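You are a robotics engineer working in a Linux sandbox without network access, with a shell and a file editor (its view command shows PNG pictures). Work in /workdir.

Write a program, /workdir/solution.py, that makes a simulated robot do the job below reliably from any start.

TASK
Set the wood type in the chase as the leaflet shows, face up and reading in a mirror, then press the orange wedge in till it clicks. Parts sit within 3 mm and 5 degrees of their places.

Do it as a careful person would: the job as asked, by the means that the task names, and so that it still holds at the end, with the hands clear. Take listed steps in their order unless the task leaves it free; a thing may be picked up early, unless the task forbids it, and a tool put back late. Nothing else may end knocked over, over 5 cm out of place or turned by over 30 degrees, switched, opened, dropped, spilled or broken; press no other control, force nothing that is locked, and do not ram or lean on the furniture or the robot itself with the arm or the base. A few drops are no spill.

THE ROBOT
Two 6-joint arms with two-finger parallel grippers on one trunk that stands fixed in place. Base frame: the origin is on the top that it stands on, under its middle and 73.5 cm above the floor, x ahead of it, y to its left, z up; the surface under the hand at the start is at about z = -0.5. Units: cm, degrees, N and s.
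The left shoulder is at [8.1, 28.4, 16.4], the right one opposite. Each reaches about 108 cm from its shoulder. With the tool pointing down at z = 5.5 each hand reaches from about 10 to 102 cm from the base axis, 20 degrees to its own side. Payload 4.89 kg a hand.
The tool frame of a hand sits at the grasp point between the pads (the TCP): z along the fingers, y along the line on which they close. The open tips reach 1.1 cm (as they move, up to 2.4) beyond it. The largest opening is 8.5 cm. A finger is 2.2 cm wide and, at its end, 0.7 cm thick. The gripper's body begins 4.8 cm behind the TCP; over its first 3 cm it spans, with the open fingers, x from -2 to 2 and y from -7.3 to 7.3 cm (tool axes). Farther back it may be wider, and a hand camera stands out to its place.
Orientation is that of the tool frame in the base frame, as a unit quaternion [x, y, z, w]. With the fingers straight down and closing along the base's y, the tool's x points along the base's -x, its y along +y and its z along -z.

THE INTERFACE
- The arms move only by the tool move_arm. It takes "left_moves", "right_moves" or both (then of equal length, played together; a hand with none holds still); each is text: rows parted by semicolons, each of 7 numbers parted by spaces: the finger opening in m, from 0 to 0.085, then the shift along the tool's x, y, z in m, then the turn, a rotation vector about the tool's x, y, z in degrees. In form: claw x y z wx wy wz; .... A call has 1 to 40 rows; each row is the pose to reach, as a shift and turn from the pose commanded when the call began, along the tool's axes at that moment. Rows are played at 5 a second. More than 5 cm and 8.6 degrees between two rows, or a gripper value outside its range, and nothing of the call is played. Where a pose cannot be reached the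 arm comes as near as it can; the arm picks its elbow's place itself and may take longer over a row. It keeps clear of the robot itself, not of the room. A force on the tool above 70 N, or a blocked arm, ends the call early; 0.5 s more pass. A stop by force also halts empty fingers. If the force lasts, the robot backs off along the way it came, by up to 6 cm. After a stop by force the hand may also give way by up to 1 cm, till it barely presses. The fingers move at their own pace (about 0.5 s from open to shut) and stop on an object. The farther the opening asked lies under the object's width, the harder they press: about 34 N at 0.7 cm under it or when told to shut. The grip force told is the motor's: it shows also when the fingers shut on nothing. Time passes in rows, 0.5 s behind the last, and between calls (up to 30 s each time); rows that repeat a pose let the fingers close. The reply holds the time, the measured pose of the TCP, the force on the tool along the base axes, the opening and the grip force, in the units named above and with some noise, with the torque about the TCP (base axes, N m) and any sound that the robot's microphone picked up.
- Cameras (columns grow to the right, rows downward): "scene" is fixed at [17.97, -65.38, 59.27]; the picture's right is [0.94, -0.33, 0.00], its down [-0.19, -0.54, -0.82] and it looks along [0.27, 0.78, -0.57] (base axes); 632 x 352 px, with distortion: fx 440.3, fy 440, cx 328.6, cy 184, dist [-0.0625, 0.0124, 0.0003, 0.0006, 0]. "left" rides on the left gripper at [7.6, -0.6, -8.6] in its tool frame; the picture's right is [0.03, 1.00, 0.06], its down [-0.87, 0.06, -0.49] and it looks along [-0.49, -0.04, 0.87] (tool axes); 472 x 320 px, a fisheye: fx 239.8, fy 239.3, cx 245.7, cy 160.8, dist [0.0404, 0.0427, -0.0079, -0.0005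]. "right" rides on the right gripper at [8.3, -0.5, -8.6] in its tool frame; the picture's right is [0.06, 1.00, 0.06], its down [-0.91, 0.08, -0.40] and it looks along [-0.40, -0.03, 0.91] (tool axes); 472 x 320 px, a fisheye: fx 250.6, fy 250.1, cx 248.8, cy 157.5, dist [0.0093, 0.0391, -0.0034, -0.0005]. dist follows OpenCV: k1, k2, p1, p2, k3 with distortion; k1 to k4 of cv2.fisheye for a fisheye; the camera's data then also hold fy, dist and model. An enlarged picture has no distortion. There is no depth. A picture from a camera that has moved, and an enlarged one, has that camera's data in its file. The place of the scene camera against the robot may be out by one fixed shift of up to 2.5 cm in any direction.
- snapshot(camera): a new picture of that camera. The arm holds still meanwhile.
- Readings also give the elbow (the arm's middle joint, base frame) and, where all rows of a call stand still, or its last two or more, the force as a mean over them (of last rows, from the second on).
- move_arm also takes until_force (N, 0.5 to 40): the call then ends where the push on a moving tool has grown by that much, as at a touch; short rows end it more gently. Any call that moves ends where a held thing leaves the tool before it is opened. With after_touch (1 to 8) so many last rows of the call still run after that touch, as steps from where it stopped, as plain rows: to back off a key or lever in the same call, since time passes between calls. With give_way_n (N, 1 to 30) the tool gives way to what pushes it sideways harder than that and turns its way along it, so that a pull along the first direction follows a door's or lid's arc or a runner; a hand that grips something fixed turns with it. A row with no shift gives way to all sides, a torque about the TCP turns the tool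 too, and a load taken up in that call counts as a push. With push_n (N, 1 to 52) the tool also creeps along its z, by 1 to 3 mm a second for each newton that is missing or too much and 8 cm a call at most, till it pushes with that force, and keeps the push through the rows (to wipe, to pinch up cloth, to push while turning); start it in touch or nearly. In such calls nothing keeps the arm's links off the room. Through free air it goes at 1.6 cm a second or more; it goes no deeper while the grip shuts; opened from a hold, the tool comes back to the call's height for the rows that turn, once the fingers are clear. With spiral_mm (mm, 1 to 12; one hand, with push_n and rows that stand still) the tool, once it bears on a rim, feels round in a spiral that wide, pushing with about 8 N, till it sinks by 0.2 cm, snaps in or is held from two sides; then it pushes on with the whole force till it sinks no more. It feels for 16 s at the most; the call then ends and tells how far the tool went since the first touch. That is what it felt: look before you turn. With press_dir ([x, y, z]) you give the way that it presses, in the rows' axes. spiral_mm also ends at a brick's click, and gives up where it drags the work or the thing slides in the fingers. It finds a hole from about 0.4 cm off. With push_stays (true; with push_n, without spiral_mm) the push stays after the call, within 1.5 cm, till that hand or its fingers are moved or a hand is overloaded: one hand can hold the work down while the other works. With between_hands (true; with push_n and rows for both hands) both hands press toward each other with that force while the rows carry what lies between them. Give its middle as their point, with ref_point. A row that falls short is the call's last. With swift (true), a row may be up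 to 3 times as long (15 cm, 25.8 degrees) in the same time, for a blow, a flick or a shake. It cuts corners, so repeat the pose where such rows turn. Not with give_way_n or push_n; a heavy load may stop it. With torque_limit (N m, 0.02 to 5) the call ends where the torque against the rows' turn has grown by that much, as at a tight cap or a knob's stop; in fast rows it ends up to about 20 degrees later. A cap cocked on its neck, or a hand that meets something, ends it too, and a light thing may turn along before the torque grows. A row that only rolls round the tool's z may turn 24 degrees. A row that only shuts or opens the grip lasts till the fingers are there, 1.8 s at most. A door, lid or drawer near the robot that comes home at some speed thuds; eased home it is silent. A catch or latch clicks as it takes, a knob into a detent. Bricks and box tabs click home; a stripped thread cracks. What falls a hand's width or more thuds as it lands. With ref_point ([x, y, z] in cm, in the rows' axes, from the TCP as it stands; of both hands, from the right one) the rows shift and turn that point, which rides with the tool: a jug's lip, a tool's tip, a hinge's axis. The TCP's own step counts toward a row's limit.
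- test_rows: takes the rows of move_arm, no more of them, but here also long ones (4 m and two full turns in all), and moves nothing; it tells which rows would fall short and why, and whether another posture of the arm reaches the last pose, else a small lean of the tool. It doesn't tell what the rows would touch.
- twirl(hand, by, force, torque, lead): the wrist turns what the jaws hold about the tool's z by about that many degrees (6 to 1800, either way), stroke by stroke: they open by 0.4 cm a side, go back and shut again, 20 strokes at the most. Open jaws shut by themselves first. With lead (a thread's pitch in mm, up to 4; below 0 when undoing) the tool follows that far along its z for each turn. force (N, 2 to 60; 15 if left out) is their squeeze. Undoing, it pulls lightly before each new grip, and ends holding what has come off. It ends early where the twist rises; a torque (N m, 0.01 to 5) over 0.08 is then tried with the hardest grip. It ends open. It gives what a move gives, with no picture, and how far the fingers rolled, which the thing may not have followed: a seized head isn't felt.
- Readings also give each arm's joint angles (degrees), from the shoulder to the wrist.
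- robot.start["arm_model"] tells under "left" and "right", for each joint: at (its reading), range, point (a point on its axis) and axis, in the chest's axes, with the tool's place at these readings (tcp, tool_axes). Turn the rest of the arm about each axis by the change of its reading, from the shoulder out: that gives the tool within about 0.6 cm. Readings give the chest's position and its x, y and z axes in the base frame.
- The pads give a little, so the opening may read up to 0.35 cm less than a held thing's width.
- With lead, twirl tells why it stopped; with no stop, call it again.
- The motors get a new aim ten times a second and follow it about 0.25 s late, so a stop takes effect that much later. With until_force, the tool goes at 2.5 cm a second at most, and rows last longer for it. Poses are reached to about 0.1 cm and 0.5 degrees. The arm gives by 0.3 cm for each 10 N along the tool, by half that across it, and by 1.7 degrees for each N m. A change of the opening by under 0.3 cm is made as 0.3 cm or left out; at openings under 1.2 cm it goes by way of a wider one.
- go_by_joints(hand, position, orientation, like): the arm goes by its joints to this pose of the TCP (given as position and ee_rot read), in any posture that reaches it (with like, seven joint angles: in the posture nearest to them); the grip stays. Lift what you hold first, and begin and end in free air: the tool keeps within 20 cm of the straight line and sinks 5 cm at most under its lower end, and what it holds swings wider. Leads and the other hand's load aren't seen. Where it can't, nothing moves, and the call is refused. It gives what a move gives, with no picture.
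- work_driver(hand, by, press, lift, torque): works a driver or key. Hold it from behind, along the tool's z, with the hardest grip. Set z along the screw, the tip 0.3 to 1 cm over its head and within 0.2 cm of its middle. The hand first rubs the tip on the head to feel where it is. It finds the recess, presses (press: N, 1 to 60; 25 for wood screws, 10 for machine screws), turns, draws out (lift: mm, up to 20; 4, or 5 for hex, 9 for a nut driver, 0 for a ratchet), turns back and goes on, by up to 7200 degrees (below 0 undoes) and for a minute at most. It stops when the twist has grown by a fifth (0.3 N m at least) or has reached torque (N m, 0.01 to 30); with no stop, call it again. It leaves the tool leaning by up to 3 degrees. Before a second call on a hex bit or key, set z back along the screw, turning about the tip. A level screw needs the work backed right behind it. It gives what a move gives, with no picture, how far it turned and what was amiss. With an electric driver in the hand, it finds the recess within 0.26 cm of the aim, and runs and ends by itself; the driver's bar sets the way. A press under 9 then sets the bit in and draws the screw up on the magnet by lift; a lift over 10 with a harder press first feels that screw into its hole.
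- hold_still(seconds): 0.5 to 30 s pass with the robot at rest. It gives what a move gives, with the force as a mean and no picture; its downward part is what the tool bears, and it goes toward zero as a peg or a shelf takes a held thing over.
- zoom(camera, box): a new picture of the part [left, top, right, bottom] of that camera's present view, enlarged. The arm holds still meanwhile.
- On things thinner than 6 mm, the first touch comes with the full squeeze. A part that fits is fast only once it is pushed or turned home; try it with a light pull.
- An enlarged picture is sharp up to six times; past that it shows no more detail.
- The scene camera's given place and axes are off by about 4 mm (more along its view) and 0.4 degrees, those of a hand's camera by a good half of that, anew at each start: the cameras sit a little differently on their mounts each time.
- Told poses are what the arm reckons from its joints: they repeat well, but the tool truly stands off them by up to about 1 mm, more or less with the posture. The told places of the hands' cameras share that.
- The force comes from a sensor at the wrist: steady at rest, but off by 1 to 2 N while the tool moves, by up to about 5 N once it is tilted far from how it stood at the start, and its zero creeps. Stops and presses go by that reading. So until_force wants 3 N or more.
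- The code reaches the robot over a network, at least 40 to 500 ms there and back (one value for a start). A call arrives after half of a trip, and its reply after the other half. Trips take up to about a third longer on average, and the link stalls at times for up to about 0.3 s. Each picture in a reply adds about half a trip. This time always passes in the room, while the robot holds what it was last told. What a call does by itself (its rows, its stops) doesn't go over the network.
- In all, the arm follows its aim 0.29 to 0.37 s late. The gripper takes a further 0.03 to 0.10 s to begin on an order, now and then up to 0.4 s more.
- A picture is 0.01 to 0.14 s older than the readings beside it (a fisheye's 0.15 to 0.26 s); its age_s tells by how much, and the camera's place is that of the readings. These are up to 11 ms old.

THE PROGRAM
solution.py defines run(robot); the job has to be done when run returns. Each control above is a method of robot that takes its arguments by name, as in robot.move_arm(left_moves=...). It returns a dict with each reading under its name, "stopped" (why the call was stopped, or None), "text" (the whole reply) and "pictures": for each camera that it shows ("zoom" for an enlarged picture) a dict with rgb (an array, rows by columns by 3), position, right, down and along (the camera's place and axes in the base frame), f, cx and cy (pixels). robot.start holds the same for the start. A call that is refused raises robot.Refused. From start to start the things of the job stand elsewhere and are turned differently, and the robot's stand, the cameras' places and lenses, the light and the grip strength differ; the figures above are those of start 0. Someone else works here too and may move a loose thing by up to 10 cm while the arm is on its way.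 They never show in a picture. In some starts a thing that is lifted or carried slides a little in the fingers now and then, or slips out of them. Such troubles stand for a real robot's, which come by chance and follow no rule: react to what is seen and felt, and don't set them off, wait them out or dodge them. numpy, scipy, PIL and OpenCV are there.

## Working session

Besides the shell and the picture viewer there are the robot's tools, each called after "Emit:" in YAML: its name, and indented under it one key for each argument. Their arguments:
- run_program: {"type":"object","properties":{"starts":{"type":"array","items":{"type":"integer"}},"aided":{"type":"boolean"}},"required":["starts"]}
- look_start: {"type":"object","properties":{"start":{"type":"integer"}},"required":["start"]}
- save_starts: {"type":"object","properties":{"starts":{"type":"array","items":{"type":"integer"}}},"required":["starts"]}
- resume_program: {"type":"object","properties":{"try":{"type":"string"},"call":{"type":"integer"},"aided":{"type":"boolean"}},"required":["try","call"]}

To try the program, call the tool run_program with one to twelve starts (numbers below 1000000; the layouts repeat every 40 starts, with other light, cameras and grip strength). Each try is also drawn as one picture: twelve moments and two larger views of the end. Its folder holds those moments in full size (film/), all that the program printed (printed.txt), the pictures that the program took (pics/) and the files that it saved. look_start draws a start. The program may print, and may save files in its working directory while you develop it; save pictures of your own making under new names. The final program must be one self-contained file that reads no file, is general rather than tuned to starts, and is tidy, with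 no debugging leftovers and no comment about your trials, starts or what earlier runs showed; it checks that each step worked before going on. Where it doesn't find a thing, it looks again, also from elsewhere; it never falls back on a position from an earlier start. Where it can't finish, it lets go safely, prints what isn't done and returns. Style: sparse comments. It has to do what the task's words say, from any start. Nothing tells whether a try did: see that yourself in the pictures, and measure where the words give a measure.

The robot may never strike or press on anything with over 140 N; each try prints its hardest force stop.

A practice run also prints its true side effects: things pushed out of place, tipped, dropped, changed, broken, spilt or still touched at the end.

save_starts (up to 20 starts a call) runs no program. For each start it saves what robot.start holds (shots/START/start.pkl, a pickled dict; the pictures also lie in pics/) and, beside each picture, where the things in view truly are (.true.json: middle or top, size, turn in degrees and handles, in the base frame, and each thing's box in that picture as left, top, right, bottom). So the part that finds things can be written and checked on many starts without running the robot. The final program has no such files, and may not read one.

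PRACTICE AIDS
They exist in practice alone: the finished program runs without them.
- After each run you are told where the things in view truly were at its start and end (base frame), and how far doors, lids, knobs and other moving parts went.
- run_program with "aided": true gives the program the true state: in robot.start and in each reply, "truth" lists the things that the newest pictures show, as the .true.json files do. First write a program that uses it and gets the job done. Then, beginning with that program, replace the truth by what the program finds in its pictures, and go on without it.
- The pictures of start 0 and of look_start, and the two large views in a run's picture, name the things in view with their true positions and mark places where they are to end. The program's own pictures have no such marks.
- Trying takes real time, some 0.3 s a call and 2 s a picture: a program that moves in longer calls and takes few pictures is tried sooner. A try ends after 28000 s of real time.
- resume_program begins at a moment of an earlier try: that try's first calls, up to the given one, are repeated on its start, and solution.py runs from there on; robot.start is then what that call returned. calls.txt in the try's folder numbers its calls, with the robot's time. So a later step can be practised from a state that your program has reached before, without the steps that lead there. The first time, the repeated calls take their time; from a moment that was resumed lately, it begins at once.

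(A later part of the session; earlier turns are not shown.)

```bash
cd /workdir && cat src/d_room.py src/e_arm.py src/f_plan.py
```

```text
# ---------------------------------------------------------------- the room

NEAREST_WALLS = np.array([[58], [40]])
WALL_MARGIN, FREE_DEPTH = 1.5, 87.0


def shows_table(view, cells):
    """Where a wide picture shows the top: green, and not parted by an edge from the stretch before the robot."""
    logs = view.logs()
    brightest = view.rgb.max(-1)
    grey_fingers = (brightest > 15) & (brightest < 70) & (np.arange(len(logs))[:, None] >= 0.75 * len(logs))
    tone = logs - (np.median(logs[grey_fingers], 0) if grey_fingers.sum() > 200 else 0.0)
    green = (tone @ [-0.75, 1.0, -0.25] > 0.085) & (tone @ [0.0, 1.0, -1.0] > -0.1) & (view.rgb[..., 0] < 244)
    even = norm(np.concatenate(np.gradient(logs, axis=(0, 1)), -1)) < 0.05
    labels, _ = ndimage.label(ndimage.binary_erosion(green & even, disc(1.5)))
    shown = view.shows(cells) & (unit(view.eye - cells)[..., 2] > 0.4)
    column, row = np.moveaxis(np.round(view.project(cells)).astype(int), -1, 0) * shown
    seeds = labels[row, column][shown & np.all(np.abs(cells[..., :2] - [27, 6]) < [12, 46], axis=-1)]
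    top = green & ndimage.binary_dilation(np.isin(labels, seeds[seeds > 0]), disc(4))
    return top[row, column] & shown


def find_walls(sights):
    """The walls ahead and on the left, as normals and distances: square lines along which the top ends.

    Each sight is a picture and the points of the top that it shows.
    """
    def change(view, inner, outer):
        return norm(np.subtract(*sample(view.logs(), view.project(np.array([inner, outer])))))

    normals = turn('z', around(24, 0.5))[:, :3, :2]
    votes = np.where(np.arange(160) < NEAREST_WALLS, -np.inf, np.zeros((len(normals), 1, 1)))
    for (view, top), k in itertools.product(sights, (0, 1)):
        ending = 4 * np.minimum(change(view, top - 0.5 * np.eye(3)[k], top + 2 * np.eye(3)[k]) / 0.15, 1.0) - 3
        votes[:, k] += [np.histogram(top @ normal[:, k], 160, (0, 160), weights=ending)[0] for normal in normals]
    best = np.argmax(votes.max(2).sum(1))
    for normal, rough in zip(normals[best].T, votes[best].argmax(1)):
        limits, sharpness = rough + 1.5 + around(2.0, 0.2), 0.0
        for view, top in sights:
            foot = top[np.abs(top @ normal - rough) < 1]
            points = foot[:, None] + (limits - (foot @ normal)[:, None])[..., None] * normal
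            sharpness += change(view, points - 0.4 * normal, points + 0.4 * normal).sum(0)
        yield normal, limits[np.argmax(sharpness)] - WALL_MARGIN


class Room:
    """Walls, a slanting limit behind the robot, and things taken to stand wherever no picture shows the bare top."""
    CORNER = np.array([-30.0, -100.0])

    def __init__(self, views, chase, known_boxes, bases):
        self.table = chase.table
        self.cells = lattice(self.CORNER[0] + np.arange(130), self.CORNER[1] + np.arange(220), [self.table])[:, :, 0]
        x = self.cells[..., 0]
        shown = [shows_table(view, self.cells) for view in views]
        bare = np.any(shown, axis=0)
        labels, _ = ndimage.label(ndimage.binary_opening(bare, disc(1.5)))
        bare &= ndimage.binary_dilation(labels == np.argmax(np.bincount(labels[labels > 0])), disc(2))
        self.walls = list(find_walls([(view, self.cells[top & bare & (x > 0)]) for view, top in zip(views, shown)]))
        self.walls.append((-self.walls[0][0] - 0.4 * UP, FREE_DEPTH - self.walls[0][1]))
        for pose, half in chase.boxes() + known_boxes:
            bare |= box_distance(self.cells, pose, half) < 1.8
        self.open_top = ndimage.distance_transform_edt(bare & (x > 12))
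        for base in bases:
            bare |= np.abs(self.cells - base)[..., :2].max(-1) < 11
        blocked = ~bare & (x > 8)
        tall = ndimage.binary_dilation(ndimage.binary_opening(blocked & (x > 30), disc(6)), disc(3)) & blocked
        tall |= ndimage.binary_closing(tall, disc(5))
        depth = np.cumsum(tall, 0) - np.maximum.accumulate(np.cumsum(tall, 0) * ~tall, 0)
        blocked &= ~ndimage.binary_dilation(tall, disc(1))
        labels, _ = ndimage.label(ndimage.binary_closing(blocked, disc(2)) | blocked)
        low = np.where(np.bincount(labels.ravel())[labels] > 30, 7.5, 3.0) * (labels > 0)
        self.heights = np.where(tall, np.minimum(1.5 + 1.9 * depth, 29), np.where(x > 17, low, np.minimum(low, 3.0)))
        self.field = ndimage.distance_transform_edt(np.arange(1, 46) > self.heights[..., None])

    def distance(self, points):
        """To the walls and to what stands on the table, but for the chase and the parts."""
        index = np.moveaxis(points - [*self.CORNER, self.table + 1], -1, 0)
        result = ndimage.map_coordinates(self.field, index, order=1, mode='nearest') - 0.3
        for normal, limit in self.walls:
            result = np.minimum(result, limit - points @ normal)
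        return result


# ---------------------------------------------------------------- the arms

def tip_depth(opening):
    """How far the fingertips reach beyond the tool's origin."""
    return np.sqrt(5.72 ** 2 - (opening / 2 - 0.57) ** 2) - 3.3


def hand_balls(opening):
    """The hand as balls (x, y, z, radius) in the tool frame."""
    inner, tip = opening / 2, tip_depth(opening)
    side = [(x, inner + 0.35, tip - back, 0.38) for x in (-0.8, 0.0, 0.8) for back in (0.33, 1.1)]
    side += [(0, inner + 0.8, tip - 2.4, 1.1), (0, inner + 1.2, tip - 4.4, 1.4), (0, 3.9 + 0.18 * opening, -6.0, 1.8)]
    body = [(0, 0, -8.2, 3.8), (0, 0, -12.5, 3.9), (0, 0, -17.0, 4.1), (8.1, 0, -10.2, 2.6), (4.8, 0, -11.0, 2.0),
            (-4.0, 0, -10.5, 2.3)]
    return np.array(side + [(x, -y, z, r) for x, y, z, r in side] + body)


def gaps(balls, others):
    """The least gap between two sets of balls, for each pose."""
    apart = norm(balls[..., :, None, :3] - others[..., None, :, :3])
    return (apart - balls[..., :, None, 3] - others[..., None, :, 3]).min((-1, -2))


def in_rows(start, goal, stride, spin=7.5):
    """Even steps along the straight line from one pose to another."""
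    step = step_of(inv(start) @ goal)
    count = int(max(norm(step[:3]) / stride, norm(step[3:]) / spin)) + 1
    return start @ nudge(np.arange(1, count + 1)[:, None] * step / count)


class Arm:
    UPPER, FOREARM, WRIST, HAND, OFFSET = 42.5, 39.2, 10.0, 24.2, 13.4

    def __init__(self, robot, side):
        self.robot, self.side = robot, side
        self.base = np.array(robot.start['arm_model'][side]['point'][0]) + robot.start['chest position']
        self.inward = -np.sign(self.base[1])
        self.opening = min(8.5, robot.start[side + '_width'])
        self.note(robot.start)
        self.aim = self.pose
        self.lens = View(robot.start['pictures'][side], side)
        self.bracket = inv(self.pose) @ self.lens.told
        self.correction = np.eye(4)
        self.clicked = False

    def mount(self, correction):
        self.correction = correction

    def note(self, reply):
        self.reply = reply
        self.pose = frame(self.reading('position'), Rotation.from_quat(self.reading('ee_rot')).as_matrix())

    def reading(self, name):
        return np.array(self.reply[f'{self.side}_{name}'], float)

    def heading(self, wrist):
        return bearing(wrist) - self.inward * np.degrees(np.arcsin(np.minimum(1, self.OFFSET / norm(wrist[..., :2]))))

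    def posture(self, poses):
        """The wrist's place from the shoulder (3 numbers) and the hand's pitch, lean and roll against the arm."""
        wrist = origin(poses) - self.HAND * poses[..., :3, 2] - self.base
        relative = (turn('z', -self.heading(wrist)) @ poses @ DOWN)[..., :3, :3]
        return np.concatenate([wrist, Rotation.from_matrix(relative).as_euler('YXZ', degrees=True)], -1)

    def poses(self, postures):
        wrist = postures[..., :3]
        relative = frame(rotation=Rotation.from_euler('YXZ', postures[..., 3:], degrees=True).as_matrix())
        return frame(wrist + self.base) @ turn('z', self.heading(wrist)) @ relative @ DOWN @ shift(z=self.HAND)

    def links(self, poses):
        """Balls for shoulder and upper arm, for the forearm and for the wrist, and which poses are in reach."""
        posture = self.posture(poses)
        swing = turn('z', self.heading(posture[:, :3]))
        ahead, inward, tool = swing[:, :3, 0], self.inward * swing[:, :3, 1], poses[:, :3, 2]
        link = unit(np.cross(tool, swing[:, :3, 1]))
        end = posture[:, :3] - self.WRIST * link - self.OFFSET * inward
        reach = norm(end)
        bend = np.arccos(np.clip((self.UPPER ** 2 + reach ** 2 - self.FOREARM ** 2) / (2 * self.UPPER * reach), -1, 1))
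        rise = np.arctan2(end[:, 2], np.sum(end * ahead, -1)) + bend
        elbow = self.UPPER * (np.cos(rise)[:, None] * ahead + np.sin(rise)[:, None] * UP)
        groups = (
            [(0 * elbow - 11 * UP, 7.3), (0 * elbow - 5 * UP, 6.0), (0 * elbow, 6.0), (7 * inward, 6.0), (15 * inward, 6.0)]
            + [(k * elbow + 13.8 * inward, 5.3) for k in np.linspace(0.14, 1, 7)] + [(elbow + 7 * inward, 5.8)],
            [(elbow + inward, 5.8)] + [(elbow + k * (end - elbow) + 0.7 * inward, 4.1) for k in np.linspace(0.14, 1, 7)],
            [(end + k * inward, 4.2) for k in (-1.5, 6.5, 13.4)] + [(posture[:, :3] - 5 * link, 4.1)]
            + [(posture[:, :3] + k * tool, 4.2) for k in (-2.0, 3.0)])
        balls = [np.stack([np.c_[centre + self.base, np.full(len(poses), radius)] for centre, radius in group], 1)
                 for group in groups]
        feasible = ((reach > 14) & (reach < self.UPPER + self.FOREARM - 1.5) & (norm(posture[:, :2]) > 19)
                    & (np.abs(posture[:, 5]) < 170) & (np.abs(posture[:, 4]) < 68))
        return balls, feasible

    def hand(self, poses, opening):
        balls = hand_balls(opening)
        return np.concatenate([carry(poses, balls[:, :3]), np.broadcast_to(balls[:, 3:], (len(poses), len(balls), 1))], -1)

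    def body(self, poses):
        return np.concatenate([*self.links(poses)[0], self.hand(poses, 8.5)], 1)

    def sweep(self, start, goal, bulge=None):
        """Rows from one pose to another: straight, or with a bulge, round the shoulder."""
        first, last = self.posture(start), self.posture(goal)
        share = np.linspace(0, 1, 200)[:, None]
        postures = first + share * (last - first)
        if bulge is not None:
            angle = np.radians(bearing(first) + share * (bearing(last) - bearing(first)))
            radius = norm(first[:2]) + share * (norm(last[:2]) - norm(first[:2])) + bulge * np.sin(np.pi * share)
            postures[:, :2] = radius * np.c_[np.cos(angle), np.sin(angle)]
        postures[:, 2] += np.linspace(start[2, 3], goal[2, 3], 200) - self.poses(postures)[:, 2, 3]
        poses = self.poses(postures)
        steps = step_of(inv(poses[:-1]) @ poses[1:])
        effort = np.r_[0, np.cumsum(np.maximum(norm(steps[:, :3]) / 4.0, norm(steps[:, 3:]) / 7.5) + 1e-9)]
        marks = np.linspace(0, effort[-1], int(effort[-1]) + 2)[1:]
        return self.poses(np.transpose([np.interp(marks, effort, column) for column in postures.T]))

    def moves(self, poses, opening):
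        steps = step_of(inv(self.aim) @ poses) / [100, 100, 100, 1, 1, 1]
        for last, spin in zip(steps[:, 3:], steps[1:, 3:]):
            spin -= 360 * unit(spin) * (norm(spin - last) > 180)
        rows = (' '.join(f'{value:.5f}' for value in (opening / 100, *step)) for step in steps)
        return {self.side + '_moves': ';'.join(rows)}

    def can_follow(self, poses, opening):
        picks = np.linspace(0, len(poses) - 1, min(len(poses), 40)).round().astype(int)
        try:
            return not self.robot.test_rows(**self.moves(poses[picks], opening)).get(self.side + ' hand would fall short')
        except self.robot.Refused:
            log('  ! test refused')  #DEV
            return True

    def play(self, poses, opening=None, rest=2, **options):
        """Moves through the poses, rests at the last for some rows and tells whether it was stopped on the way."""
        self.opening = self.opening if opening is None else opening
        poses = np.reshape(poses, (-1, 4, 4))
        poses = np.concatenate([poses] + [poses[-1:]] * rest)
        for chunk in np.array_split(poses, len(poses) // 22 + 1):
            self.note(self.robot.move_arm(**self.moves(chunk, self.opening), **options))
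            self.aim = chunk[-1]
            self.clicked |= any(word in str(self.reply.get('heard')) for word in ('click', 'snap'))
            odd = {k: v for k, v in self.reply.items() if not k.startswith(('left', 'right', 'chest', 'text', 'pict', 'stop', 'time', 'truth', 'hardest'))}  #DEV
            if odd or (self.reply['stopped'] and 'as much as was asked' not in self.reply['stopped']) or 'out of reach' in self.reply['text']: log('  !', self.reply['stopped'], odd, [l for l in self.reply['text'].splitlines() if 'out of reach' in l])  #DEV
            if self.reply['stopped'] or 'out of reach' in self.reply['text']:
                self.aim = self.pose
                return True
        return False

    def line(self, goal, stride=3.0, **options):
        return self.play(in_rows(self.aim, goal, stride), **options)

    def grip(self, opening):
        self.play(self.aim, opening, rest=3)

    def snapshot(self):
        return View(self.robot.snapshot(camera=self.side)['pictures'][self.side], self.side).mount(self.correction)

    def zoom(self, box):
        reply = self.robot.zoom(camera=self.side, box=[int(value) for value in box])
        self.aim = self.pose
        return View(reply['pictures']['zoom'], self.side, self.fingers()).mount(self.correction)

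    def zoom_at(self, point, radius):
        self.lens.told = self.pose @ self.bracket
        half = np.clip(radius * self.lens.mount(self.correction).resolution(point), 40, min(self.lens.size) / 2 - 1)
        middle = np.clip(self.lens.project(point), half, self.lens.size - half)
        return self.zoom([*(middle - half), *(middle + half)])

    def fingers(self):
        """Boxes round the two fingers."""
        width = float(self.reading('width'))
        return [(self.pose @ shift(0, side * (width / 2 + 1.0), tip_depth(width) - 3.5), np.array([1.2, 1.04, 3.6]))
                for side in (1, -1)]

    def park(self, heading):
        """A pose high over the table; a positive heading points away from the other arm."""
        wrist = carry(turn('z', -self.inward * heading), [41.0, self.inward * self.OFFSET, 62.0])
        return self.poses(np.r_[wrist, 0.0, 0.0, 0.0])


# ---------------------------------------------------------------- planning

POLE = np.array([[0.0, 0.0, z, 4.0] for z in range(0, 100, 5)])
PARKS = (5, 35, 65, -30, -60)
DARING = (0.0, 1.0, 2.0, 3.2)
APPROACH, LIFT, PLAY = 5.5, 4.6, 1.3


class Grip:
    """A hold on a part: the tool's pose in the part's frame, as planned and as measured, and the width held."""

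    def __init__(self, tool, width):
        self.planned = self.tool = tool
        self.width, self.open = width, width + PLAY


def setting_grips(part):
    """From straight above and across the length, with the fingers behind the side that meets the line."""
    width = 2 * part.half[1]
    behind = min(0.0, part.half[0] - 1.1 - 0.3)
    tool = shift(behind, 0, SLOT_DEPTH * part.scale + 0.2 - part.half[2] + tip_depth(width))
    return [Grip(tool @ turn('z', spin) @ DOWN, width) for spin in (0, 180)]


def moving_grips(part, attitude, turning):
    """Tilted grips across a level axis of a resting part, each with the attitude in which it is set down again.

    Turning ones bring the part a quarter turn nearer to upright. The last ones take it by its top only.
    """
    up, top = np.round(attitude[2, :3]), part.half_height(attitude)
    tilts = (45, -45, 38, -38, 52, -52) if turning else (0, 15, -15, 28, -28, 40, -40, 50, -50)
    holds = [(tilt, max(0.0, 0.3 + 1.1 * np.sin(np.radians(abs(tilt))) - top)) for tilt in tilts]
    holds += [] if turning else [(tilt, top - depth) for depth in (0.55, 0.25) for tilt in tilts[:7]]
    for (tilt, rise), axis, sign in itertools.product(holds, np.flatnonzero(up == 0), (1, -1)):
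        across, width = sign * np.eye(3)[axis], 2 * part.half[axis]
        after = attitude @ nudge([0, 0, 0, *(-90 * turning * np.sign(tilt) * across)])
        if not turning or after[2, 2] > attitude[2, 2] + 0.5:
            relief = RELIEF * part.scale * (axis == 2 and part.name in GLYPHS)
            tip = frame(rise * up + relief / 2 * UP, np.transpose([np.cross(across, -up), across, -up]))
            yield Grip(tip @ turn('y', tilt) @ shift(z=-tip_depth(width) - 0.15), width + relief), after


def detours(arm, goal, is_clear):
    """Grows random ways from the hand and from the goal, and yields the rows whenever two of them meet."""
    random = np.random.default_rng(0)
    spread = np.array([10.0, 10.0, 8.0, 14.0, 14.0, 60.0])
    trees = [[arm.aim]], [[goal]]
    for attempt in range(1500):
        own, opposite = trees[attempt % 2], trees[1 - attempt % 2]
        way = own[int(len(own) * random.random() ** 2)]
        posture = arm.posture(way[-1]) + spread * random.normal(0, random.uniform(0.2, 1.2), 6)
        via = arm.poses(posture * [1, 1, 1, 0.7, 0.7, 1])
        if is_clear(arm.sweep(way[-1], via)):
            own.append(way + [via])
            ends = arm.posture(np.array([way[-1] for way in opposite]))
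            stops = own[-1] + opposite[np.argmin(norm((ends - arm.posture(via)) / spread))][::-1]
            if is_clear(arm.sweep(via, stops[len(own[-1])])):
                stops = stops[::-1] if attempt % 2 else stops
                yield np.concatenate([[*arm.sweep(a, b), b] for a, b in zip(stops, stops[1:])])


class Planner:
    """Knows where everything is and finds clear poses and ways for the arms."""

    def __init__(self, robot):
        self.arms = [Arm(robot, 'left'), Arm(robot, 'right')]
        self.room = self.chase = self.setter = None
        self.parts = {}
        self.daring, self.failed = 0.0, []

    def other(self, arm):
        return self.arms[arm is self.arms[0]]

    def obstacles(self, skip):
        return self.chase.boxes() + [part.box() for part in self.parts.values() if part is not skip]

    def slacks(self, arm, poses, opening, other_pose, part=None, grip=None):
        """The slack of each pose (columns) against its reach and each obstacle (rows); below zero it is too near.

        The part is left out of the obstacles; with a grip it rides in the hand.
        """
        (upper, forearm, wrist), feasible = arm.links(poses)
        hand = arm.hand(poses, opening)
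        moving = np.concatenate([upper[:, 3:], forearm, wrist, hand], 1)
        slack = [gaps(wrist, upper) - 4.6, gaps(hand, upper) - 3.8, gaps(hand, forearm) - 3.0, gaps(moving, POLE) - 1.0,
                 gaps(moving, self.other(arm).body(other_pose[None])) - 3.6, np.where(feasible, 9.0, -9.0)]
        if self.room is not None:
            slack.append((self.room.distance(moving[..., :3]) - moving[..., 3]).min(1) - 0.3)
            slack.append(3 * ((hand[..., 2] - hand[..., 3]).min(1) - self.room.table))
            if grip is not None:
                corners = carry(poses @ inv(grip.tool), CUBE * part.half)
                hand = np.concatenate([hand, np.pad(corners, [(0, 0), (0, 0), (0, 1)], constant_values=0.3)], 1)
                slack += [self.room.distance(corners).min(1), corners[..., 2].min(1) - self.room.table - 1.0]
            slack += [2 * (box_distance(hand[..., :3], *box) - hand[..., 3]).min(1) for box in self.obstacles(part)]
        return np.array(slack)

    def clearance(self, *situation, daring=0.0):
        """The least slack of each pose. Daring narrows the margins to the robot itself, which it keeps clear of anyway."""
        slacks = self.slacks(*situation)
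        return np.minimum(slacks[:5].min(0) + daring, slacks[5:].min(0))

    def access(self, arm, poses, opening, other_pose, part, daring=0.0):
        """The slack for coming down to each of these poses and for rising from it."""
        stages = (poses, poses @ shift(z=-APPROACH / 2), poses @ shift(z=-APPROACH), shift(z=LIFT) @ poses)
        return np.min([self.clearance(arm, stage, opening, other_pose, part, daring=daring) for stage in stages], axis=0)

    def routes(self, arm, goal, opening, part, grip, floor):
        """Clear ways to a pose: up, across and down, the lowest first, and then detours."""
        def is_clear(rows):
            return rows[:, 2, 3].min() > lowest - 0.5 and np.all(self.slacks(arm, rows, *situation).T >= needed)

        situation = opening, self.other(arm).aim, part, grip
        needed = np.minimum(1.0, self.slacks(arm, np.array([arm.aim, goal]), *situation).min(1) - 0.4)
        lowest = min(arm.aim[2, 3], goal[2, 3])
        if self.clearance(arm, goal[None], *situation, daring=DARING[-1]) < -0.4:
            return
        for rise, bulge in itertools.product((0, 3, 8, 15, 24, 34), (None, 0.0, 8.0, -8.0, 18.0)):
            start, end = (shift(z=max(0.0, max(floor, lowest) + rise - pose[2, 3])) @ pose for pose in (arm.aim, goal))
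            rows = np.concatenate([in_rows(arm.aim, start, 4.0), start[None], arm.sweep(start, end, bulge),
                                   end[None], in_rows(end, goal, 3.0)])
            if is_clear(rows):
                yield rows
        yield from itertools.islice(detours(arm, goal, is_clear), 12)

    def route(self, arm, goal, opening, part=None, grip=None, floor=-np.inf):
        """The first clear way that the robot agrees to, or None."""
        for rows in self.routes(arm, goal, opening, part, grip, floor):  #DEV
            if arm.can_follow(rows, opening): return rows  #DEV
            log('  vetoed', arm.side, origin(arm.aim), origin(goal), len(rows))  #DEV
        return None  #DEV
        ways = self.routes(arm, goal, opening, part, grip, floor)
        return next((rows for rows in ways if arm.can_follow(rows, opening)), None)

    def resting_poses(self, part, attitude):
        """Ways to set a part down on bare table where the setting hand can take it on, the handiest first."""
        room, seat = self.room, origin(self.chase.seat(part))
        park = self.other(self.setter).park(PARKS[0])
        spots = room.cells[::3, ::3][room.open_top[::3, ::3] > 4.5]
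        spots = spots[np.min([box_distance(spots, *box) for box in self.obstacles(part)], axis=0) > 4.0]
        for _, tool in self.failed:
            spots = spots[norm(spots - origin(tool)) > 7.0]
        spots = spots[np.argsort(norm(spots - seat) + 0.6 * norm(spots - origin(part.pose)))][:150]
        grip = max(setting_grips(part), key=lambda grip: self.seat_access(self.setter, part, grip, park))
        above = frame(spots + 8 * UP) @ DOWN
        spots = spots[self.clearance(self.setter, above, grip.open, park, part) > 2.0][:40]
        places = frame(spots + UP * part.half_height(attitude))
        places = (places[:, None] @ turn('z', np.arange(0, 360, 30)) @ attitude).reshape(-1, 4, 4)
        grips = [grip] if attitude[2, 2] > 0.9 else [grip for grip, _ in moving_grips(part, attitude, True)][:2]
        if len(places):
            slack = [self.access(self.setter, places @ grip.tool, grip.open, park, part) for grip in grips]
            places = places[np.max(slack, axis=0) > 0.6]
        return places

    def takes(self, arm, pose, grip, other_pose, part):
        """The slack for taking a part at this pose; none where the same has failed before."""
        tool = pose @ grip.tool
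        if any(side == arm.side and alike(tool, old, 1.0, 5.0) for side, old in self.failed):
            return -1.0
        return self.access(arm, tool[None], grip.open, other_pose, part, self.daring)[0]

    def seat_access(self, arm, part, grip, other_pose):
        poses = shift(z=np.array([2.5, 6.5])) @ self.chase.seat(part) @ grip.tool
        return self.clearance(arm, poses, grip.open, other_pose, part, daring=self.daring).min()

    def direct_plan(self, arm, part, other_pose):
        """A grip that takes the part from where it stands to its seat; a reversible part may be turned about."""
        if part.pose[2, 2] < 0.9:
            return None
        options = []
        for spin in (0, 180)[:1 + (part.name in REVERSIBLE)]:
            pose = part.pose @ turn('z', spin)
            for penalty, grip in zip((0.0, 0.5), setting_grips(part)):
                slack = min(self.takes(arm, pose, grip, other_pose, part), self.seat_access(arm, part, grip, other_pose))
                if slack > 0:
                    options.append((min(slack, 1.5) - penalty, pose, grip))
        return max(options, key=lambda option: option[0])[1:] if options else None

    def relay_plan(self, arm, part, other_pose, turning, known):
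        """A grip and a place to which it can move the part, or turn it a quarter toward upright."""
        options = []
        for grip, attitude in moving_grips(part, levelled(frame(rotation=part.pose[:3, :3])), turning):
            slack = self.takes(arm, part.pose, grip, other_pose, part)
            if slack > 0:
                options.append((min(slack, 0.6) - 0.01 * len(options), grip, attitude))
        for _, grip, attitude in sorted(options, key=lambda option: -option[0]):
            key = tuple(np.round(attitude[2, :3]))
            places = known[key] = known[key] if key in known else self.resting_poses(part, attitude)
            if len(places):
                places = places[self.access(arm, places @ grip.tool, grip.open, other_pose, part) > 0.3]
            if len(places):
                swing = np.abs(arm.posture(places @ grip.tool) - arm.posture(part.pose @ grip.tool))[:, 3:].sum(1)
                return grip, places[np.argmin(swing + 0.5 * np.arange(len(places)))]
        return None

    def parks(self, arm):
        """The arm's parks that are clear of the room."""
        poses = np.array([arm.park(heading) for heading in PARKS])
        slack = self.clearance(arm, poses, 8.5, self.other(arm).park(PARKS[1]))
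        return poses[slack >= min(0.0, slack.max())]

    def plan(self, part):
        """(arm, park of the other arm, grip, place on the table or None for the seat) for the part's next move."""
        known = {}
        for self.daring, self.failed in [(daring, self.failed) for daring in DARING] + [(DARING[-1], [])]:
            parks = [park for park in self.parks(self.other(self.setter))
                     if any(self.seat_access(self.setter, part, grip, park) > 0 for grip in setting_grips(part))]
            if not parks:
                continue
            for park in parks:
                direct = self.direct_plan(self.setter, part, park)
                if direct:
                    part.pose, grip = direct
                    return self.setter, park, grip, None
            for turning, arm in itertools.product((True, False), (self.setter, self.other(self.setter))):
                for park in self.parks(self.other(arm)) if levelled(part.pose)[2, 2] < 0.5 or not turning else []:
                    relay = self.relay_plan(arm, part, park, turning, known)
                    if relay:
                        return arm, park, *relay
        raise Trouble(f'no hand can reach the {part.name} block')

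    def choose_setter(self):
        """The arm that reaches both ends of the slot and can take the most blocks straight there."""
        def merit(arm):
            parks = self.parks(self.other(arm))
            seats = min(max(self.seat_access(arm, part, grip, park) for grip in setting_grips(part) for park in parks)
                        for part in (Part(name, self.chase.scale) for name in LINE + ['wedge']))
            parts = [self.parts[name] for name in LINE if name in self.parts]
            return min(seats, 2.5), sum(self.direct_plan(arm, part, parks[0]) is not None for part in parts)

        self.setter = max(self.arms, key=merit)
```

```bash
cd /workdir && python lg.py 025; for d in runs/025*; do n=${d##*start}; cp $d/*stock.pkl stock/$n.pkl; done
```

```text
025_start11 right 6 0.9|ex wedge 0.99|O:rR15|FINAL [] -0.14..-0.03 press 30.6
025_start25 right 6 0.93|ex wedge 0.99|T:rR15|LOST H moved|search H|heart:rR50|LOST heart moved|search heart|heart:rR15|heart! stopped in row 10 (right hand): the held thing left the tool; the commanded pose is now t|SHORT right [30.35, 7.38, 7.19] [30.33, 7.45, 7.2]|LOST heart it left the fingers|search heart|ex heart 0.17|ex heart 0.81 up [0.0, 1.0, 0.0]|heart:rR0|heart:rR45|Y:rR15|U:rR40|hold U 0.63/0.99 SLID [-0.09, 0.04, -0.39, 0.02, 1.58, 0.12]|FINAL [] -0.13..-0.05 press 22.1
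025_start26 left 6 1.0|ex wedge 0.98|N:lR15|FINAL [] -0.18..-0.05 press 42.3
025_start27 right 6 0.85|ex wedge 0.91|H:rR15|A:rR28|LOST K moved|search K|Y down [[-0.77, -0.0, 0.79]|U:rR15|FINAL [] -0.11..0.01 press 20.0
025_start28 right 6 1.0|ex wedge 0.98|A:rR0|FINAL [] -0.15..-0.03 press 47.2
025_start29 right 6 1.0|ex wedge 0.99|A:rR40|hold N 0.71/0.79|U down [[-0.75, -0.04, 0.78]|FINAL [] -0.16..-0.02 press 51.0
025_start30 right 6 0.9|ex wedge 0.95|hold T 0.49/0.88 SLID [-0.05, -0.06, -0.07, 0.02, 25.71, -0.02]|hold T 0.68/0.94 SLID [0.34, 0.08, -0.28, 0.06, -24.93, 0.19]|TROUBLE T it slid in the fingers|hold A 0.59/0.92 SLID [0.08, 0.03, -0.44, 0.03, 0.28, -0.01]|hold N 0.7/0.72|hold K 0.66/0.69|Y! stopped in row 4 (right hand): the held thing left the tool; the commanded pose is now th|LOST Y it left the fingers|search Y|wedge! stopped in row 7 (right hand): the held thing left the tool; the commanded pose is now th|wedge put [-0.04, 0.02, 1.09, 0.23, -0.94, 0.2] [1.9, 1|LOST wedge it left the fingers|search wedge|ex wedge 1.0|FINAL [] -0.13..-0.02 press 22.2
025_start31 left 6 0.94|search N|ex N 0.16 up [-0.82, 0.31, -0.47]|ex N 0.13 up [-0.04, 0.86, -0.51]|ex N 0.17|ex N 0.14 up [0.09, -0.94, -0.33]|ex N 0.22|ex N 0.13|ex N 0.21 up [-0.04, 0.01, -1.0]|ex N 0.16 up [0.06, 0.99, 0.11]|ex N 0.22|ex N 0.19|ex N 0.19|ex N 0.15|ex N 0.21|ex N 0.15 up [0.85, -0.31, -0.42]|ex N 0.21 up [-0.24, 0.82, -0.52]|ex N 0.15 up [0.14, -0.01, -0.99]|ex wedge 0.97|T:lR0|H:lR28|heart! stopped in row 8 (left hand): the held thing left the tool; the commanded pose is now the|SHORT left [44.11, 60.88, 7.43] [39.84, 58.7, 7.33]|LOST heart it left the fingers|search heart|ex heart 0.81 up [-0.34, -0.01, 0.94]|U:lR15|FINAL [] -0.15..-0.05 press 55.1
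```

```bash
cd /workdir && sed -n 1,300p src/g_job.py
```

```text
# ---------------------------------------------------------------- the job

SURVEY_HEIGHT = 37.0
WHOLE_VIEWS = [(0, 90, 17), (0, -90, 17)]
END_VIEWS = [(9, 180, 7), (9, 0, 7), (-9, 180, 7), (-9, 0, 7)]
MOST_PUSH = 60.0
IN_SLOT = [0.15, 0.08, 0.05, 0.5, 0.5, 1.5]


def log(*items):  #DEV
    print(*[np.round(i, 2).tolist() if isinstance(i, (np.ndarray, float, np.floating)) else 'F' + i.split()[3] if isinstance(i, str) and 'as much as was asked' in i else i for i in items], file=open('log.txt', 'a'), flush=True)  #DEV


def dump(job, tag, views=(), **more):  #DEV
    import pickle  #DEV
    job.dumps = getattr(job, 'dumps', 0) + 1  #DEV
    pack = lambda v: {**{k: x for k, x in v.__dict__.items() if k != 'hues'}, 'rgb': cv2.imencode('.png', np.round(v.rgb).astype(np.uint8))[1]}  #DEV
    state = dict(more, views=[pack(v) for v in views], chase=job.chase and job.chase.__dict__, daring=job.daring, setter=job.setter and job.setter.side, parts={n: p.__dict__ for n, p in job.parts.items()},  #DEV
                 room=job.room and {k: v for k, v in job.room.__dict__.items() if k not in ('field', 'cells')}, arms=[{**{k: v for k, v in a.__dict__.items() if k not in ('robot', 'reply')}, 'lens': pack(a.lens)} for a in job.arms])  #DEV
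    pickle.dump(state, open(f'{job.dumps:02d}_{tag}.pkl', 'wb'))  #DEV


class Job(Planner):
    def __init__(self, robot):
        super().__init__(robot)
        self.reader = None
        self.wide_views, self.tiles, self.cleared = [], [], []
        self.last_places = {}

    # ------------------------------------------------------------ moving

    def travel(self, arm, goal, opening, park=None, part=None, grip=None, floor=-np.inf):
        """Brings a hand to a pose, after sending the other arm to the given park."""
        other, narrow = self.other(arm), min(opening, arm.opening)
        if park is not None and norm(origin(other.aim) - origin(park)) > 1.0:
            if self.clearance(other, park[None], other.opening, arm.aim) < 0 or self.route(other, park, other.opening) is None:
                self.travel(arm, self.parks(arm)[0], narrow, None, part, grip)
            self.travel(other, park, other.opening)
        rows = self.route(arm, goal, narrow, part, grip, floor)
        if rows is None:
            dump(self, 'route', side=arm.side, goal=goal, opening=narrow, part=part and part.name, grip=grip and grip.__dict__, floor=floor); log('NOROUTE', arm.side, origin(arm.aim), origin(goal))  #DEV
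            raise Blocked(f'no clear way for the {arm.side} arm')
        if arm.play(rows, narrow, rest=2 * (narrow == opening)) or norm(origin(arm.pose) - origin(goal)) > 0.7:
            log('SHORT', arm.side, origin(arm.pose), origin(goal))  #DEV
            arm.aim = arm.pose
            raise Blocked(f'the {arm.side} arm did not get through')
        if narrow < opening:
            arm.grip(opening)

    def back_off(self):
        """Raises whichever hand is down among the parts."""
        for arm in self.arms:
            rise = self.chase.table + 9.0 - arm.aim[2, 3]
            if rise > 0:
                arm.line(shift(z=rise) @ arm.aim, 1.5)

    def park_for(self, arm, poses):
        """The other arm's first park that leaves room for the most of these poses, and which those are."""
        options = [(park, self.clearance(arm, poses, 8.5, park) > 0.5) for park in self.parks(self.other(arm))]
        return max(options, key=lambda option: option[1].sum())

    # ------------------------------------------------------------ finding things

    def find_chase(self, arm, wide):
        score, guess = spot_chase(wide)
        if score > 0.45:
            view = arm.zoom_at(origin(guess.pose), 14.5)
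            if view.shows(carry(guess.pose, guess.outline()[0])).all():
                chase, support = fit_chase(guess, [view], (0.8, 0.5, 0.3, 0.15), [1, 0.5, 0.15, 3, 0.05])
                log('chase', arm.side, score, support, origin(chase.pose), chase.scale)  #DEV
                if support > 0.85 and 0.8 < chase.scale < 1.2:
                    self.adopt_chase(chase, [view])

    def adopt_chase(self, chase, views):
        """Takes over a fitted chase, turned so that its line starts at the arrow."""
        evidence = sum(arrow_evidence(chase, view) for view in views) + 10 * chase.pose[0, 1]
        self.chase = Chase(chase.pose @ turn('z', 180 * (evidence < 0)), chase.scale)
        self.reader = Reader(self.chase)
        log('arrow', evidence)  #DEV

    def read(self, view):
        """Notes the loose parts in a picture and returns them."""
        seen = {}
        for part in sorted(self.reader.letters(view), key=lambda part: -part.score):
            near = [other for other in self.parts.values() if norm(origin(other.pose) - origin(part.pose)) < 1.8]
            in_chase = box_distance(origin(part.pose), *self.chase.boxes()[0]) < 0.5
            if in_chase or part.name in seen or any(o.name != part.name and o.rank() > part.rank() for o in near):
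                continue
            seen[part.name] = part
            old = self.parts.get(part.name)
            if old is None or (not old.seated and part.score > (old.score if old in near else min(old.score, 0.8))):
                self.parts = {name: other for name, other in self.parts.items() if other not in near}
                self.parts[part.name] = part
                self.cleared.append(part.box())
        return seen

    def map_room(self):
        self.room = Room(self.wide_views, self.chase, self.cleared, [arm.base for arm in self.arms])

    def stations(self):
        """Places to look from: the arm, x, y and the hand's tilt."""
        yield from ((0, 38, 30, 0), (0, 38, 30, 25))
        if self.chase is not None and self.chase.pose[1, 3] > 30:
            yield 0, 42, self.chase.pose[1, 3] + 12, 15
        yield from ((1, 36, -20, 0), (1, 38, -2, 25))
        for station in ((1, 42, -12, 12), (0, 42, 15, 12), (0, 44, 38, 12), (0, 32, 20, 0)):
            if self.chase is None:
                yield station

    def survey(self):
        """Looks over the table from high up, above everything that stands on it. Yields enlarged pictures."""
        for arm in self.arms if self.room is None else []:
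            arm.line(shift(z=max(0.0, SURVEY_HEIGHT - arm.aim[2, 3])) @ arm.aim, opening=8.5)
        for index, x, y, tilt in self.stations():
            arm = self.arms[index]
            goal = shift(x, y, SURVEY_HEIGHT) @ turn('y', tilt) @ DOWN
            with contextlib.suppress(Trouble):
                self.travel(arm, goal, 8.5, self.other(arm).park(PARKS[1 - index]), floor=SURVEY_HEIGHT)
            wide = arm.snapshot()
            self.wide_views.append(wide)
            side = 0.62 * wide.size[1]
            yield from (arm.zoom([left, 0, left + side, side]) for left in np.linspace(0, wide.size[0] - side, 3))
            if self.chase is None:
                self.find_chase(arm, wide)

    def take_stock(self):
        self.parts, self.cleared = {}, []
        for view in self.tiles:
            self.read(view)
        self.map_room()
        log('seen', {n: (round(p.score, 2), *np.round(p.pose[:2, 3], 1).tolist()) for n, p in self.parts.items()})  #DEV

    def viewpoints(self, arm, point, distance, radius, count):
        """A park for the other arm, and clear poses from which the camera sees a point slantwise from all round."""
        lean, toward, spin = lattice([0, 22, 44], np.arange(0, 360, 45), np.arange(0, 360, 30)).reshape(-1, 3)[84:].T
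        sight = turn('y', np.degrees(np.arctan(radius / distance)) - 51)[:3, 2]
        poses = (frame(point) @ turn('z', toward) @ turn('y', lean) @ turn('z', spin - toward) @ DOWN
                 @ frame(-origin(arm.bracket) - distance * sight))
        park, clear = self.park_for(arm, poses)
        rays = origin(poses @ arm.bracket) - point
        balls = np.pad(point + np.linspace(0.1, 1, 12)[:, None] * rays[:, None], [(0, 0), (0, 0), (0, 1)], constant_values=1.5)
        for others in (*arm.links(poses)[0][:2], self.other(arm).body(park[None]), POLE):
            clear &= gaps(balls, others) > 0
        clear &= (self.room.distance(balls[:, 3:, :3]).min(1) > 0) & (poses[:, 2, 3] > self.chase.table + 5.5)
        cost = 0.5 * lean + np.abs(np.degrees(np.arccos(unit(rays)[:, 2])) - 36)
        apart, chosen = np.where(clear, 330.0 / count, 0.0), []
        while len(chosen) < count and apart.max() > 35:
            chosen.append(np.argmax(np.where(apart > 35, apart - cost, -np.inf)))
            apart = np.minimum(apart, np.abs(wrap(bearing(rays) - bearing(rays[chosen[-1]]))))
        return arm, park, sorted(poses[chosen], key=lambda pose: arm.posture(pose)[5])

    def circle(self, point, distance, radius, count):
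        """Pictures of a place from several sides, taken by the setting hand unless the other does better."""
        arm, park, poses = max((self.viewpoints(arm, point, distance, radius, count)
                                for arm in (self.setter, self.other(self.setter))), key=lambda plan: min(3, len(plan[2])))
        views = []
        for pose in poses:
            with contextlib.suppress(Trouble):
                self.travel(arm, pose, 8.5, park)
                views.append(arm.zoom_at(point, radius))
        log(' circle', arm.side, point, distance, len(poses), len(views))  #DEV
        return views

    def hull(self, name, views, point, reach, cell, height=6.0):
        def is_free(points):
            free = np.min([box_distance(points, *box) for box in self.obstacles(None)], axis=0) > 0.1
            for foot in (POLE[0, :3], self.arms[0].base, self.arms[1].base):
                free &= norm((points - foot)[:, :2]) > 6.5
            return free & (points[:, 0] > -1) & (self.room.distance(points + (8.0 * UP if name == 'wedge' else 0.0)) > 0.0)

        low = np.array([point[0] - reach, point[1] - reach, self.chase.table + cell / 2])
        return Hull(views, self.chase, low, low + [2 * reach, 2 * reach, height], cell, is_free)

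    def lumps(self, name, views, *extent):
        """Where the pictures show something that may be the part, the likeliest first."""
        def promise(spot):
            crowded = any(norm(origin(part.pose) - spot) < 3.0 for part in self.parts.values())
            remote = max(0.0, norm(spot - origin(self.chase.pose)) - 30)
            return min(0.8, redness(views, spot)) - 0.35 * crowded - 0.03 * remote

        spots = self.hull(name, views, *extent).lumps()
        return sorted(spots, key=promise, reverse=True) if name == 'wedge' else spots

    def examine(self, name, spot):
        """Looks closely at a lump from all sides, notes it if it is the part or a spare, and tells if it is the part."""
        views, screens = self.circle(spot, 21.0, 5.0, 4), self.obstacles(None)
        if len(views) < 2:
            return False
        hull, best, found = self.hull(name, views, spot, 4.0, 0.2), 0.0, None
        for guess in [name] + [spare for spare in SPARES if spare not in self.parts and name != 'wedge']:
            part = Part(guess, self.chase.scale)
            match, part.pose, part.score = find_pose(views, part, hull, self.reader, screens)
            log(' examine', guess, spot, part.score, *([match, origin(part.pose), redness(views, origin(part.pose), screens).item(), 'up', part.pose[2, :3]] if part.score and redness(views, origin(part.pose), screens) else []))  #DEV
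            if guess == name: dump(self, 'examine', views, name=name, spot=spot, pose=part.pose)  #DEV
            if part.score > 0.55 and match > best:
                best, found = match + 0.15 * (guess == name), part
            if found is None or best > 1.7:
                break
        if found and (name == 'heart' or (name == 'wedge') == (redness(views, origin(found.pose), screens) > REDDER_THAN_WOOD)):
            self.parts[found.name] = found
            self.cleared.append(found.box())
        return name in self.parts

    def search(self, name):
        """Looks for a part where it was last seen, then from high up, then all round the chase."""
        log('search', name, self.last_places.get(name))  #DEV
        places = [carry(self.chase.pose, [x, y, 0.0]) for y in (-14, 14) for x in (-28, 28, -10, 10)]
        places += [carry(self.chase.pose, [x, y, 0.0]) for x, y in ((38, 0), (-38, 0), (0, 0), (15, -28), (-15, -28))]
        if name in self.last_places:
            last = np.array([*self.last_places[name][:2], self.chase.table + 1.0])
            places = [last, None] + sorted(places, key=lambda place: norm(place - last))
        checked = []
        for place in places:
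            views = list(self.survey()) if place is None else self.circle(place, 32.0, 13.0, 3)
            dump(self, 'search', views, name=name, spot=place)  #DEV
            for view in views:
                self.read(view)
            if name in self.parts and self.parts[name].score < 0.78:
                self.examine(name, origin(self.parts.pop(name).pose))
            if name not in self.parts and place is not None:
                spots = [spot for spot in self.lumps(name, views, place, 13.0, 0.4)
                         if sum(norm(spot - old) < 2.0 for old in checked) < 2][:3]
                checked += spots
                any(self.examine(name, spot) for spot in spots)
            if name in self.parts:
                return self.map_room()
        raise Trouble(f'the {name} block was not found')

    def find_wedge(self):
        self.parts = {name: part for name, part in self.parts.items()
                      if name in LINE or redness(self.tiles, origin(part.pose)) < REDDER_THAN_WOOD}
        spots = self.lumps('wedge', self.tiles, origin(self.chase.pose), 42.0, 0.5, 2.0)
        log('wedge lumps', np.array(spots[:3]))  #DEV
        if not any(self.examine('wedge', spot) for spot in spots[:3]):
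            self.search('wedge')
        self.map_room()

    def chase_views(self, arm, spots):
        """Close pictures of the chase from those of the spots (along it, hand's turn, height) that are in reach."""
        poses = np.array([self.chase.pose @ shift(x, 0, z) @ turn('z', spin) @ DOWN for x, spin, z in spots])
        park, clear = self.park_for(arm, poses)
        for k in sorted(np.flatnonzero(clear), key=lambda k: arm.posture(poses[k])[5]):
            with contextlib.suppress(Trouble):
                self.travel(arm, poses[k], 8.5, park)
                yield arm.zoom_at(carry(self.chase.pose, [spots[k][0], 0, 0]), 5.0 if spots[k][2] < 10 else 13.0)

    def poise(self, arm, spot):
        """Brings the shut fingers over a level spot, and returns the pose in which they touch it."""
        pokes = spot @ turn('z', np.array([0, 180])) @ shift(z=tip_depth(0)) @ DOWN
        park, clear = self.park_for(arm, shift(z=3.0) @ pokes)
        poke = pokes[np.argmin(np.abs(arm.posture(pokes) - arm.posture(arm.aim))[:, 5] + 360 * ~clear)]
        self.travel(arm, shift(z=3.0) @ poke, 0.0, park)
        return poke

    def feel_floor(self, arm, chase):
        """The height of the slot's floor, by a light touch of the shut fingers."""
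        poke = self.poise(arm, chase.pose)
        arm.line(shift(z=0.3) @ poke)
        touched = arm.line(shift(z=-2.2) @ poke, 0.15, until_force=3.0)
        floor = arm.pose[2, 3] - tip_depth(0)
        log('touch', floor, arm.reading('ft_force'), 'vision', chase.pose[2, 3] - SLOT_DEPTH * chase.scale)  #DEV
        arm.line(shift(z=5.0) @ poke, rest=0)
        if not touched:
            raise Trouble('the floor of the chase was not felt')
        return floor

    def calibrate(self):
        """Measures the chase from several sides and by touch, and along with it how the cameras sit."""
        arm, mounts = self.setter, {}
        others = list(self.chase_views(self.other(arm), END_VIEWS))
        views = list(self.chase_views(arm, WHOLE_VIEWS + END_VIEWS))
        if len(views) < 2:
            raise Trouble('the chase is out of reach')
        chase, _ = fit_chase(self.chase, views, (0.8, 0.5, 0.3), [0.5, 0.5, 0.15, 1, 0.03], mounts)
        chase.pose[2, 3] = self.feel_floor(arm, chase) + SLOT_DEPTH * chase.scale
        chase, support = fit_chase(chase, views + others, (0.6, 0.3, 0.15, 0.1), [0.3, 0.3, 0.003, 1, 0.02], mounts)
        if support < 0.7:
            raise Trouble('the chase could not be measured')
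        chase, _ = fit_chase(chase, views, (0.6, 0.3, 0.15, 0.1), [0.3, 0.3, 0.003, 1, 0.02], mounts)
        for holder in self.arms + self.tiles + self.wide_views:
            holder.mount(mounts.get(holder.side, np.eye(4)))
        self.adopt_chase(chase, views)
        log('calibrated', arm.side, len(views), support, origin(chase.pose), bearing(chase.pose[:3, 0]), '%.4f' % chase.scale, 'table', chase.table, step_of(arm.correction), len(others), step_of(self.other(arm).correction))  #DEV
        self.take_stock()
        dump(self, 'stock', self.tiles + self.wide_views)  #DEV

    def confirm(self, view, part, guesses, priors):
        """Fits a part anew in a close picture, and tells whether that shows it there beyond doubt."""
        pose, support = fit_part([view], part, guesses, priors, self.obstacles(part)[3:], 3)
        colour = sample(likeness(view, self.chase, origin(pose)), view.project(carry(pose, CUBE * part.half / 2)))
        letter = self.reader.match(view, part, pose) if part.name in GLYPHS and pose[2, 2] > 0.9 else None
        log(' confirm', part.name, support, letter, colour.mean().item(), step_of(inv(guesses[len(guesses) // 2]) @ pose))  #DEV
        if part.name == 'wedge': log('  flipped', fit_part([view], part, (pose @ turn('x', 180))[None], priors, self.obstacles(part)[3:])[1])  #DEV
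        there = colour.mean() > 0.2 and (support > 0.7 if letter is None else letter > 0.6 and support > 0.55)
        if not there: dump(self, 'confirm', [view], part=part.name, guesses=guesses, priors=priors)  #DEV
        if there:
            part.pose = pose
        return there
```

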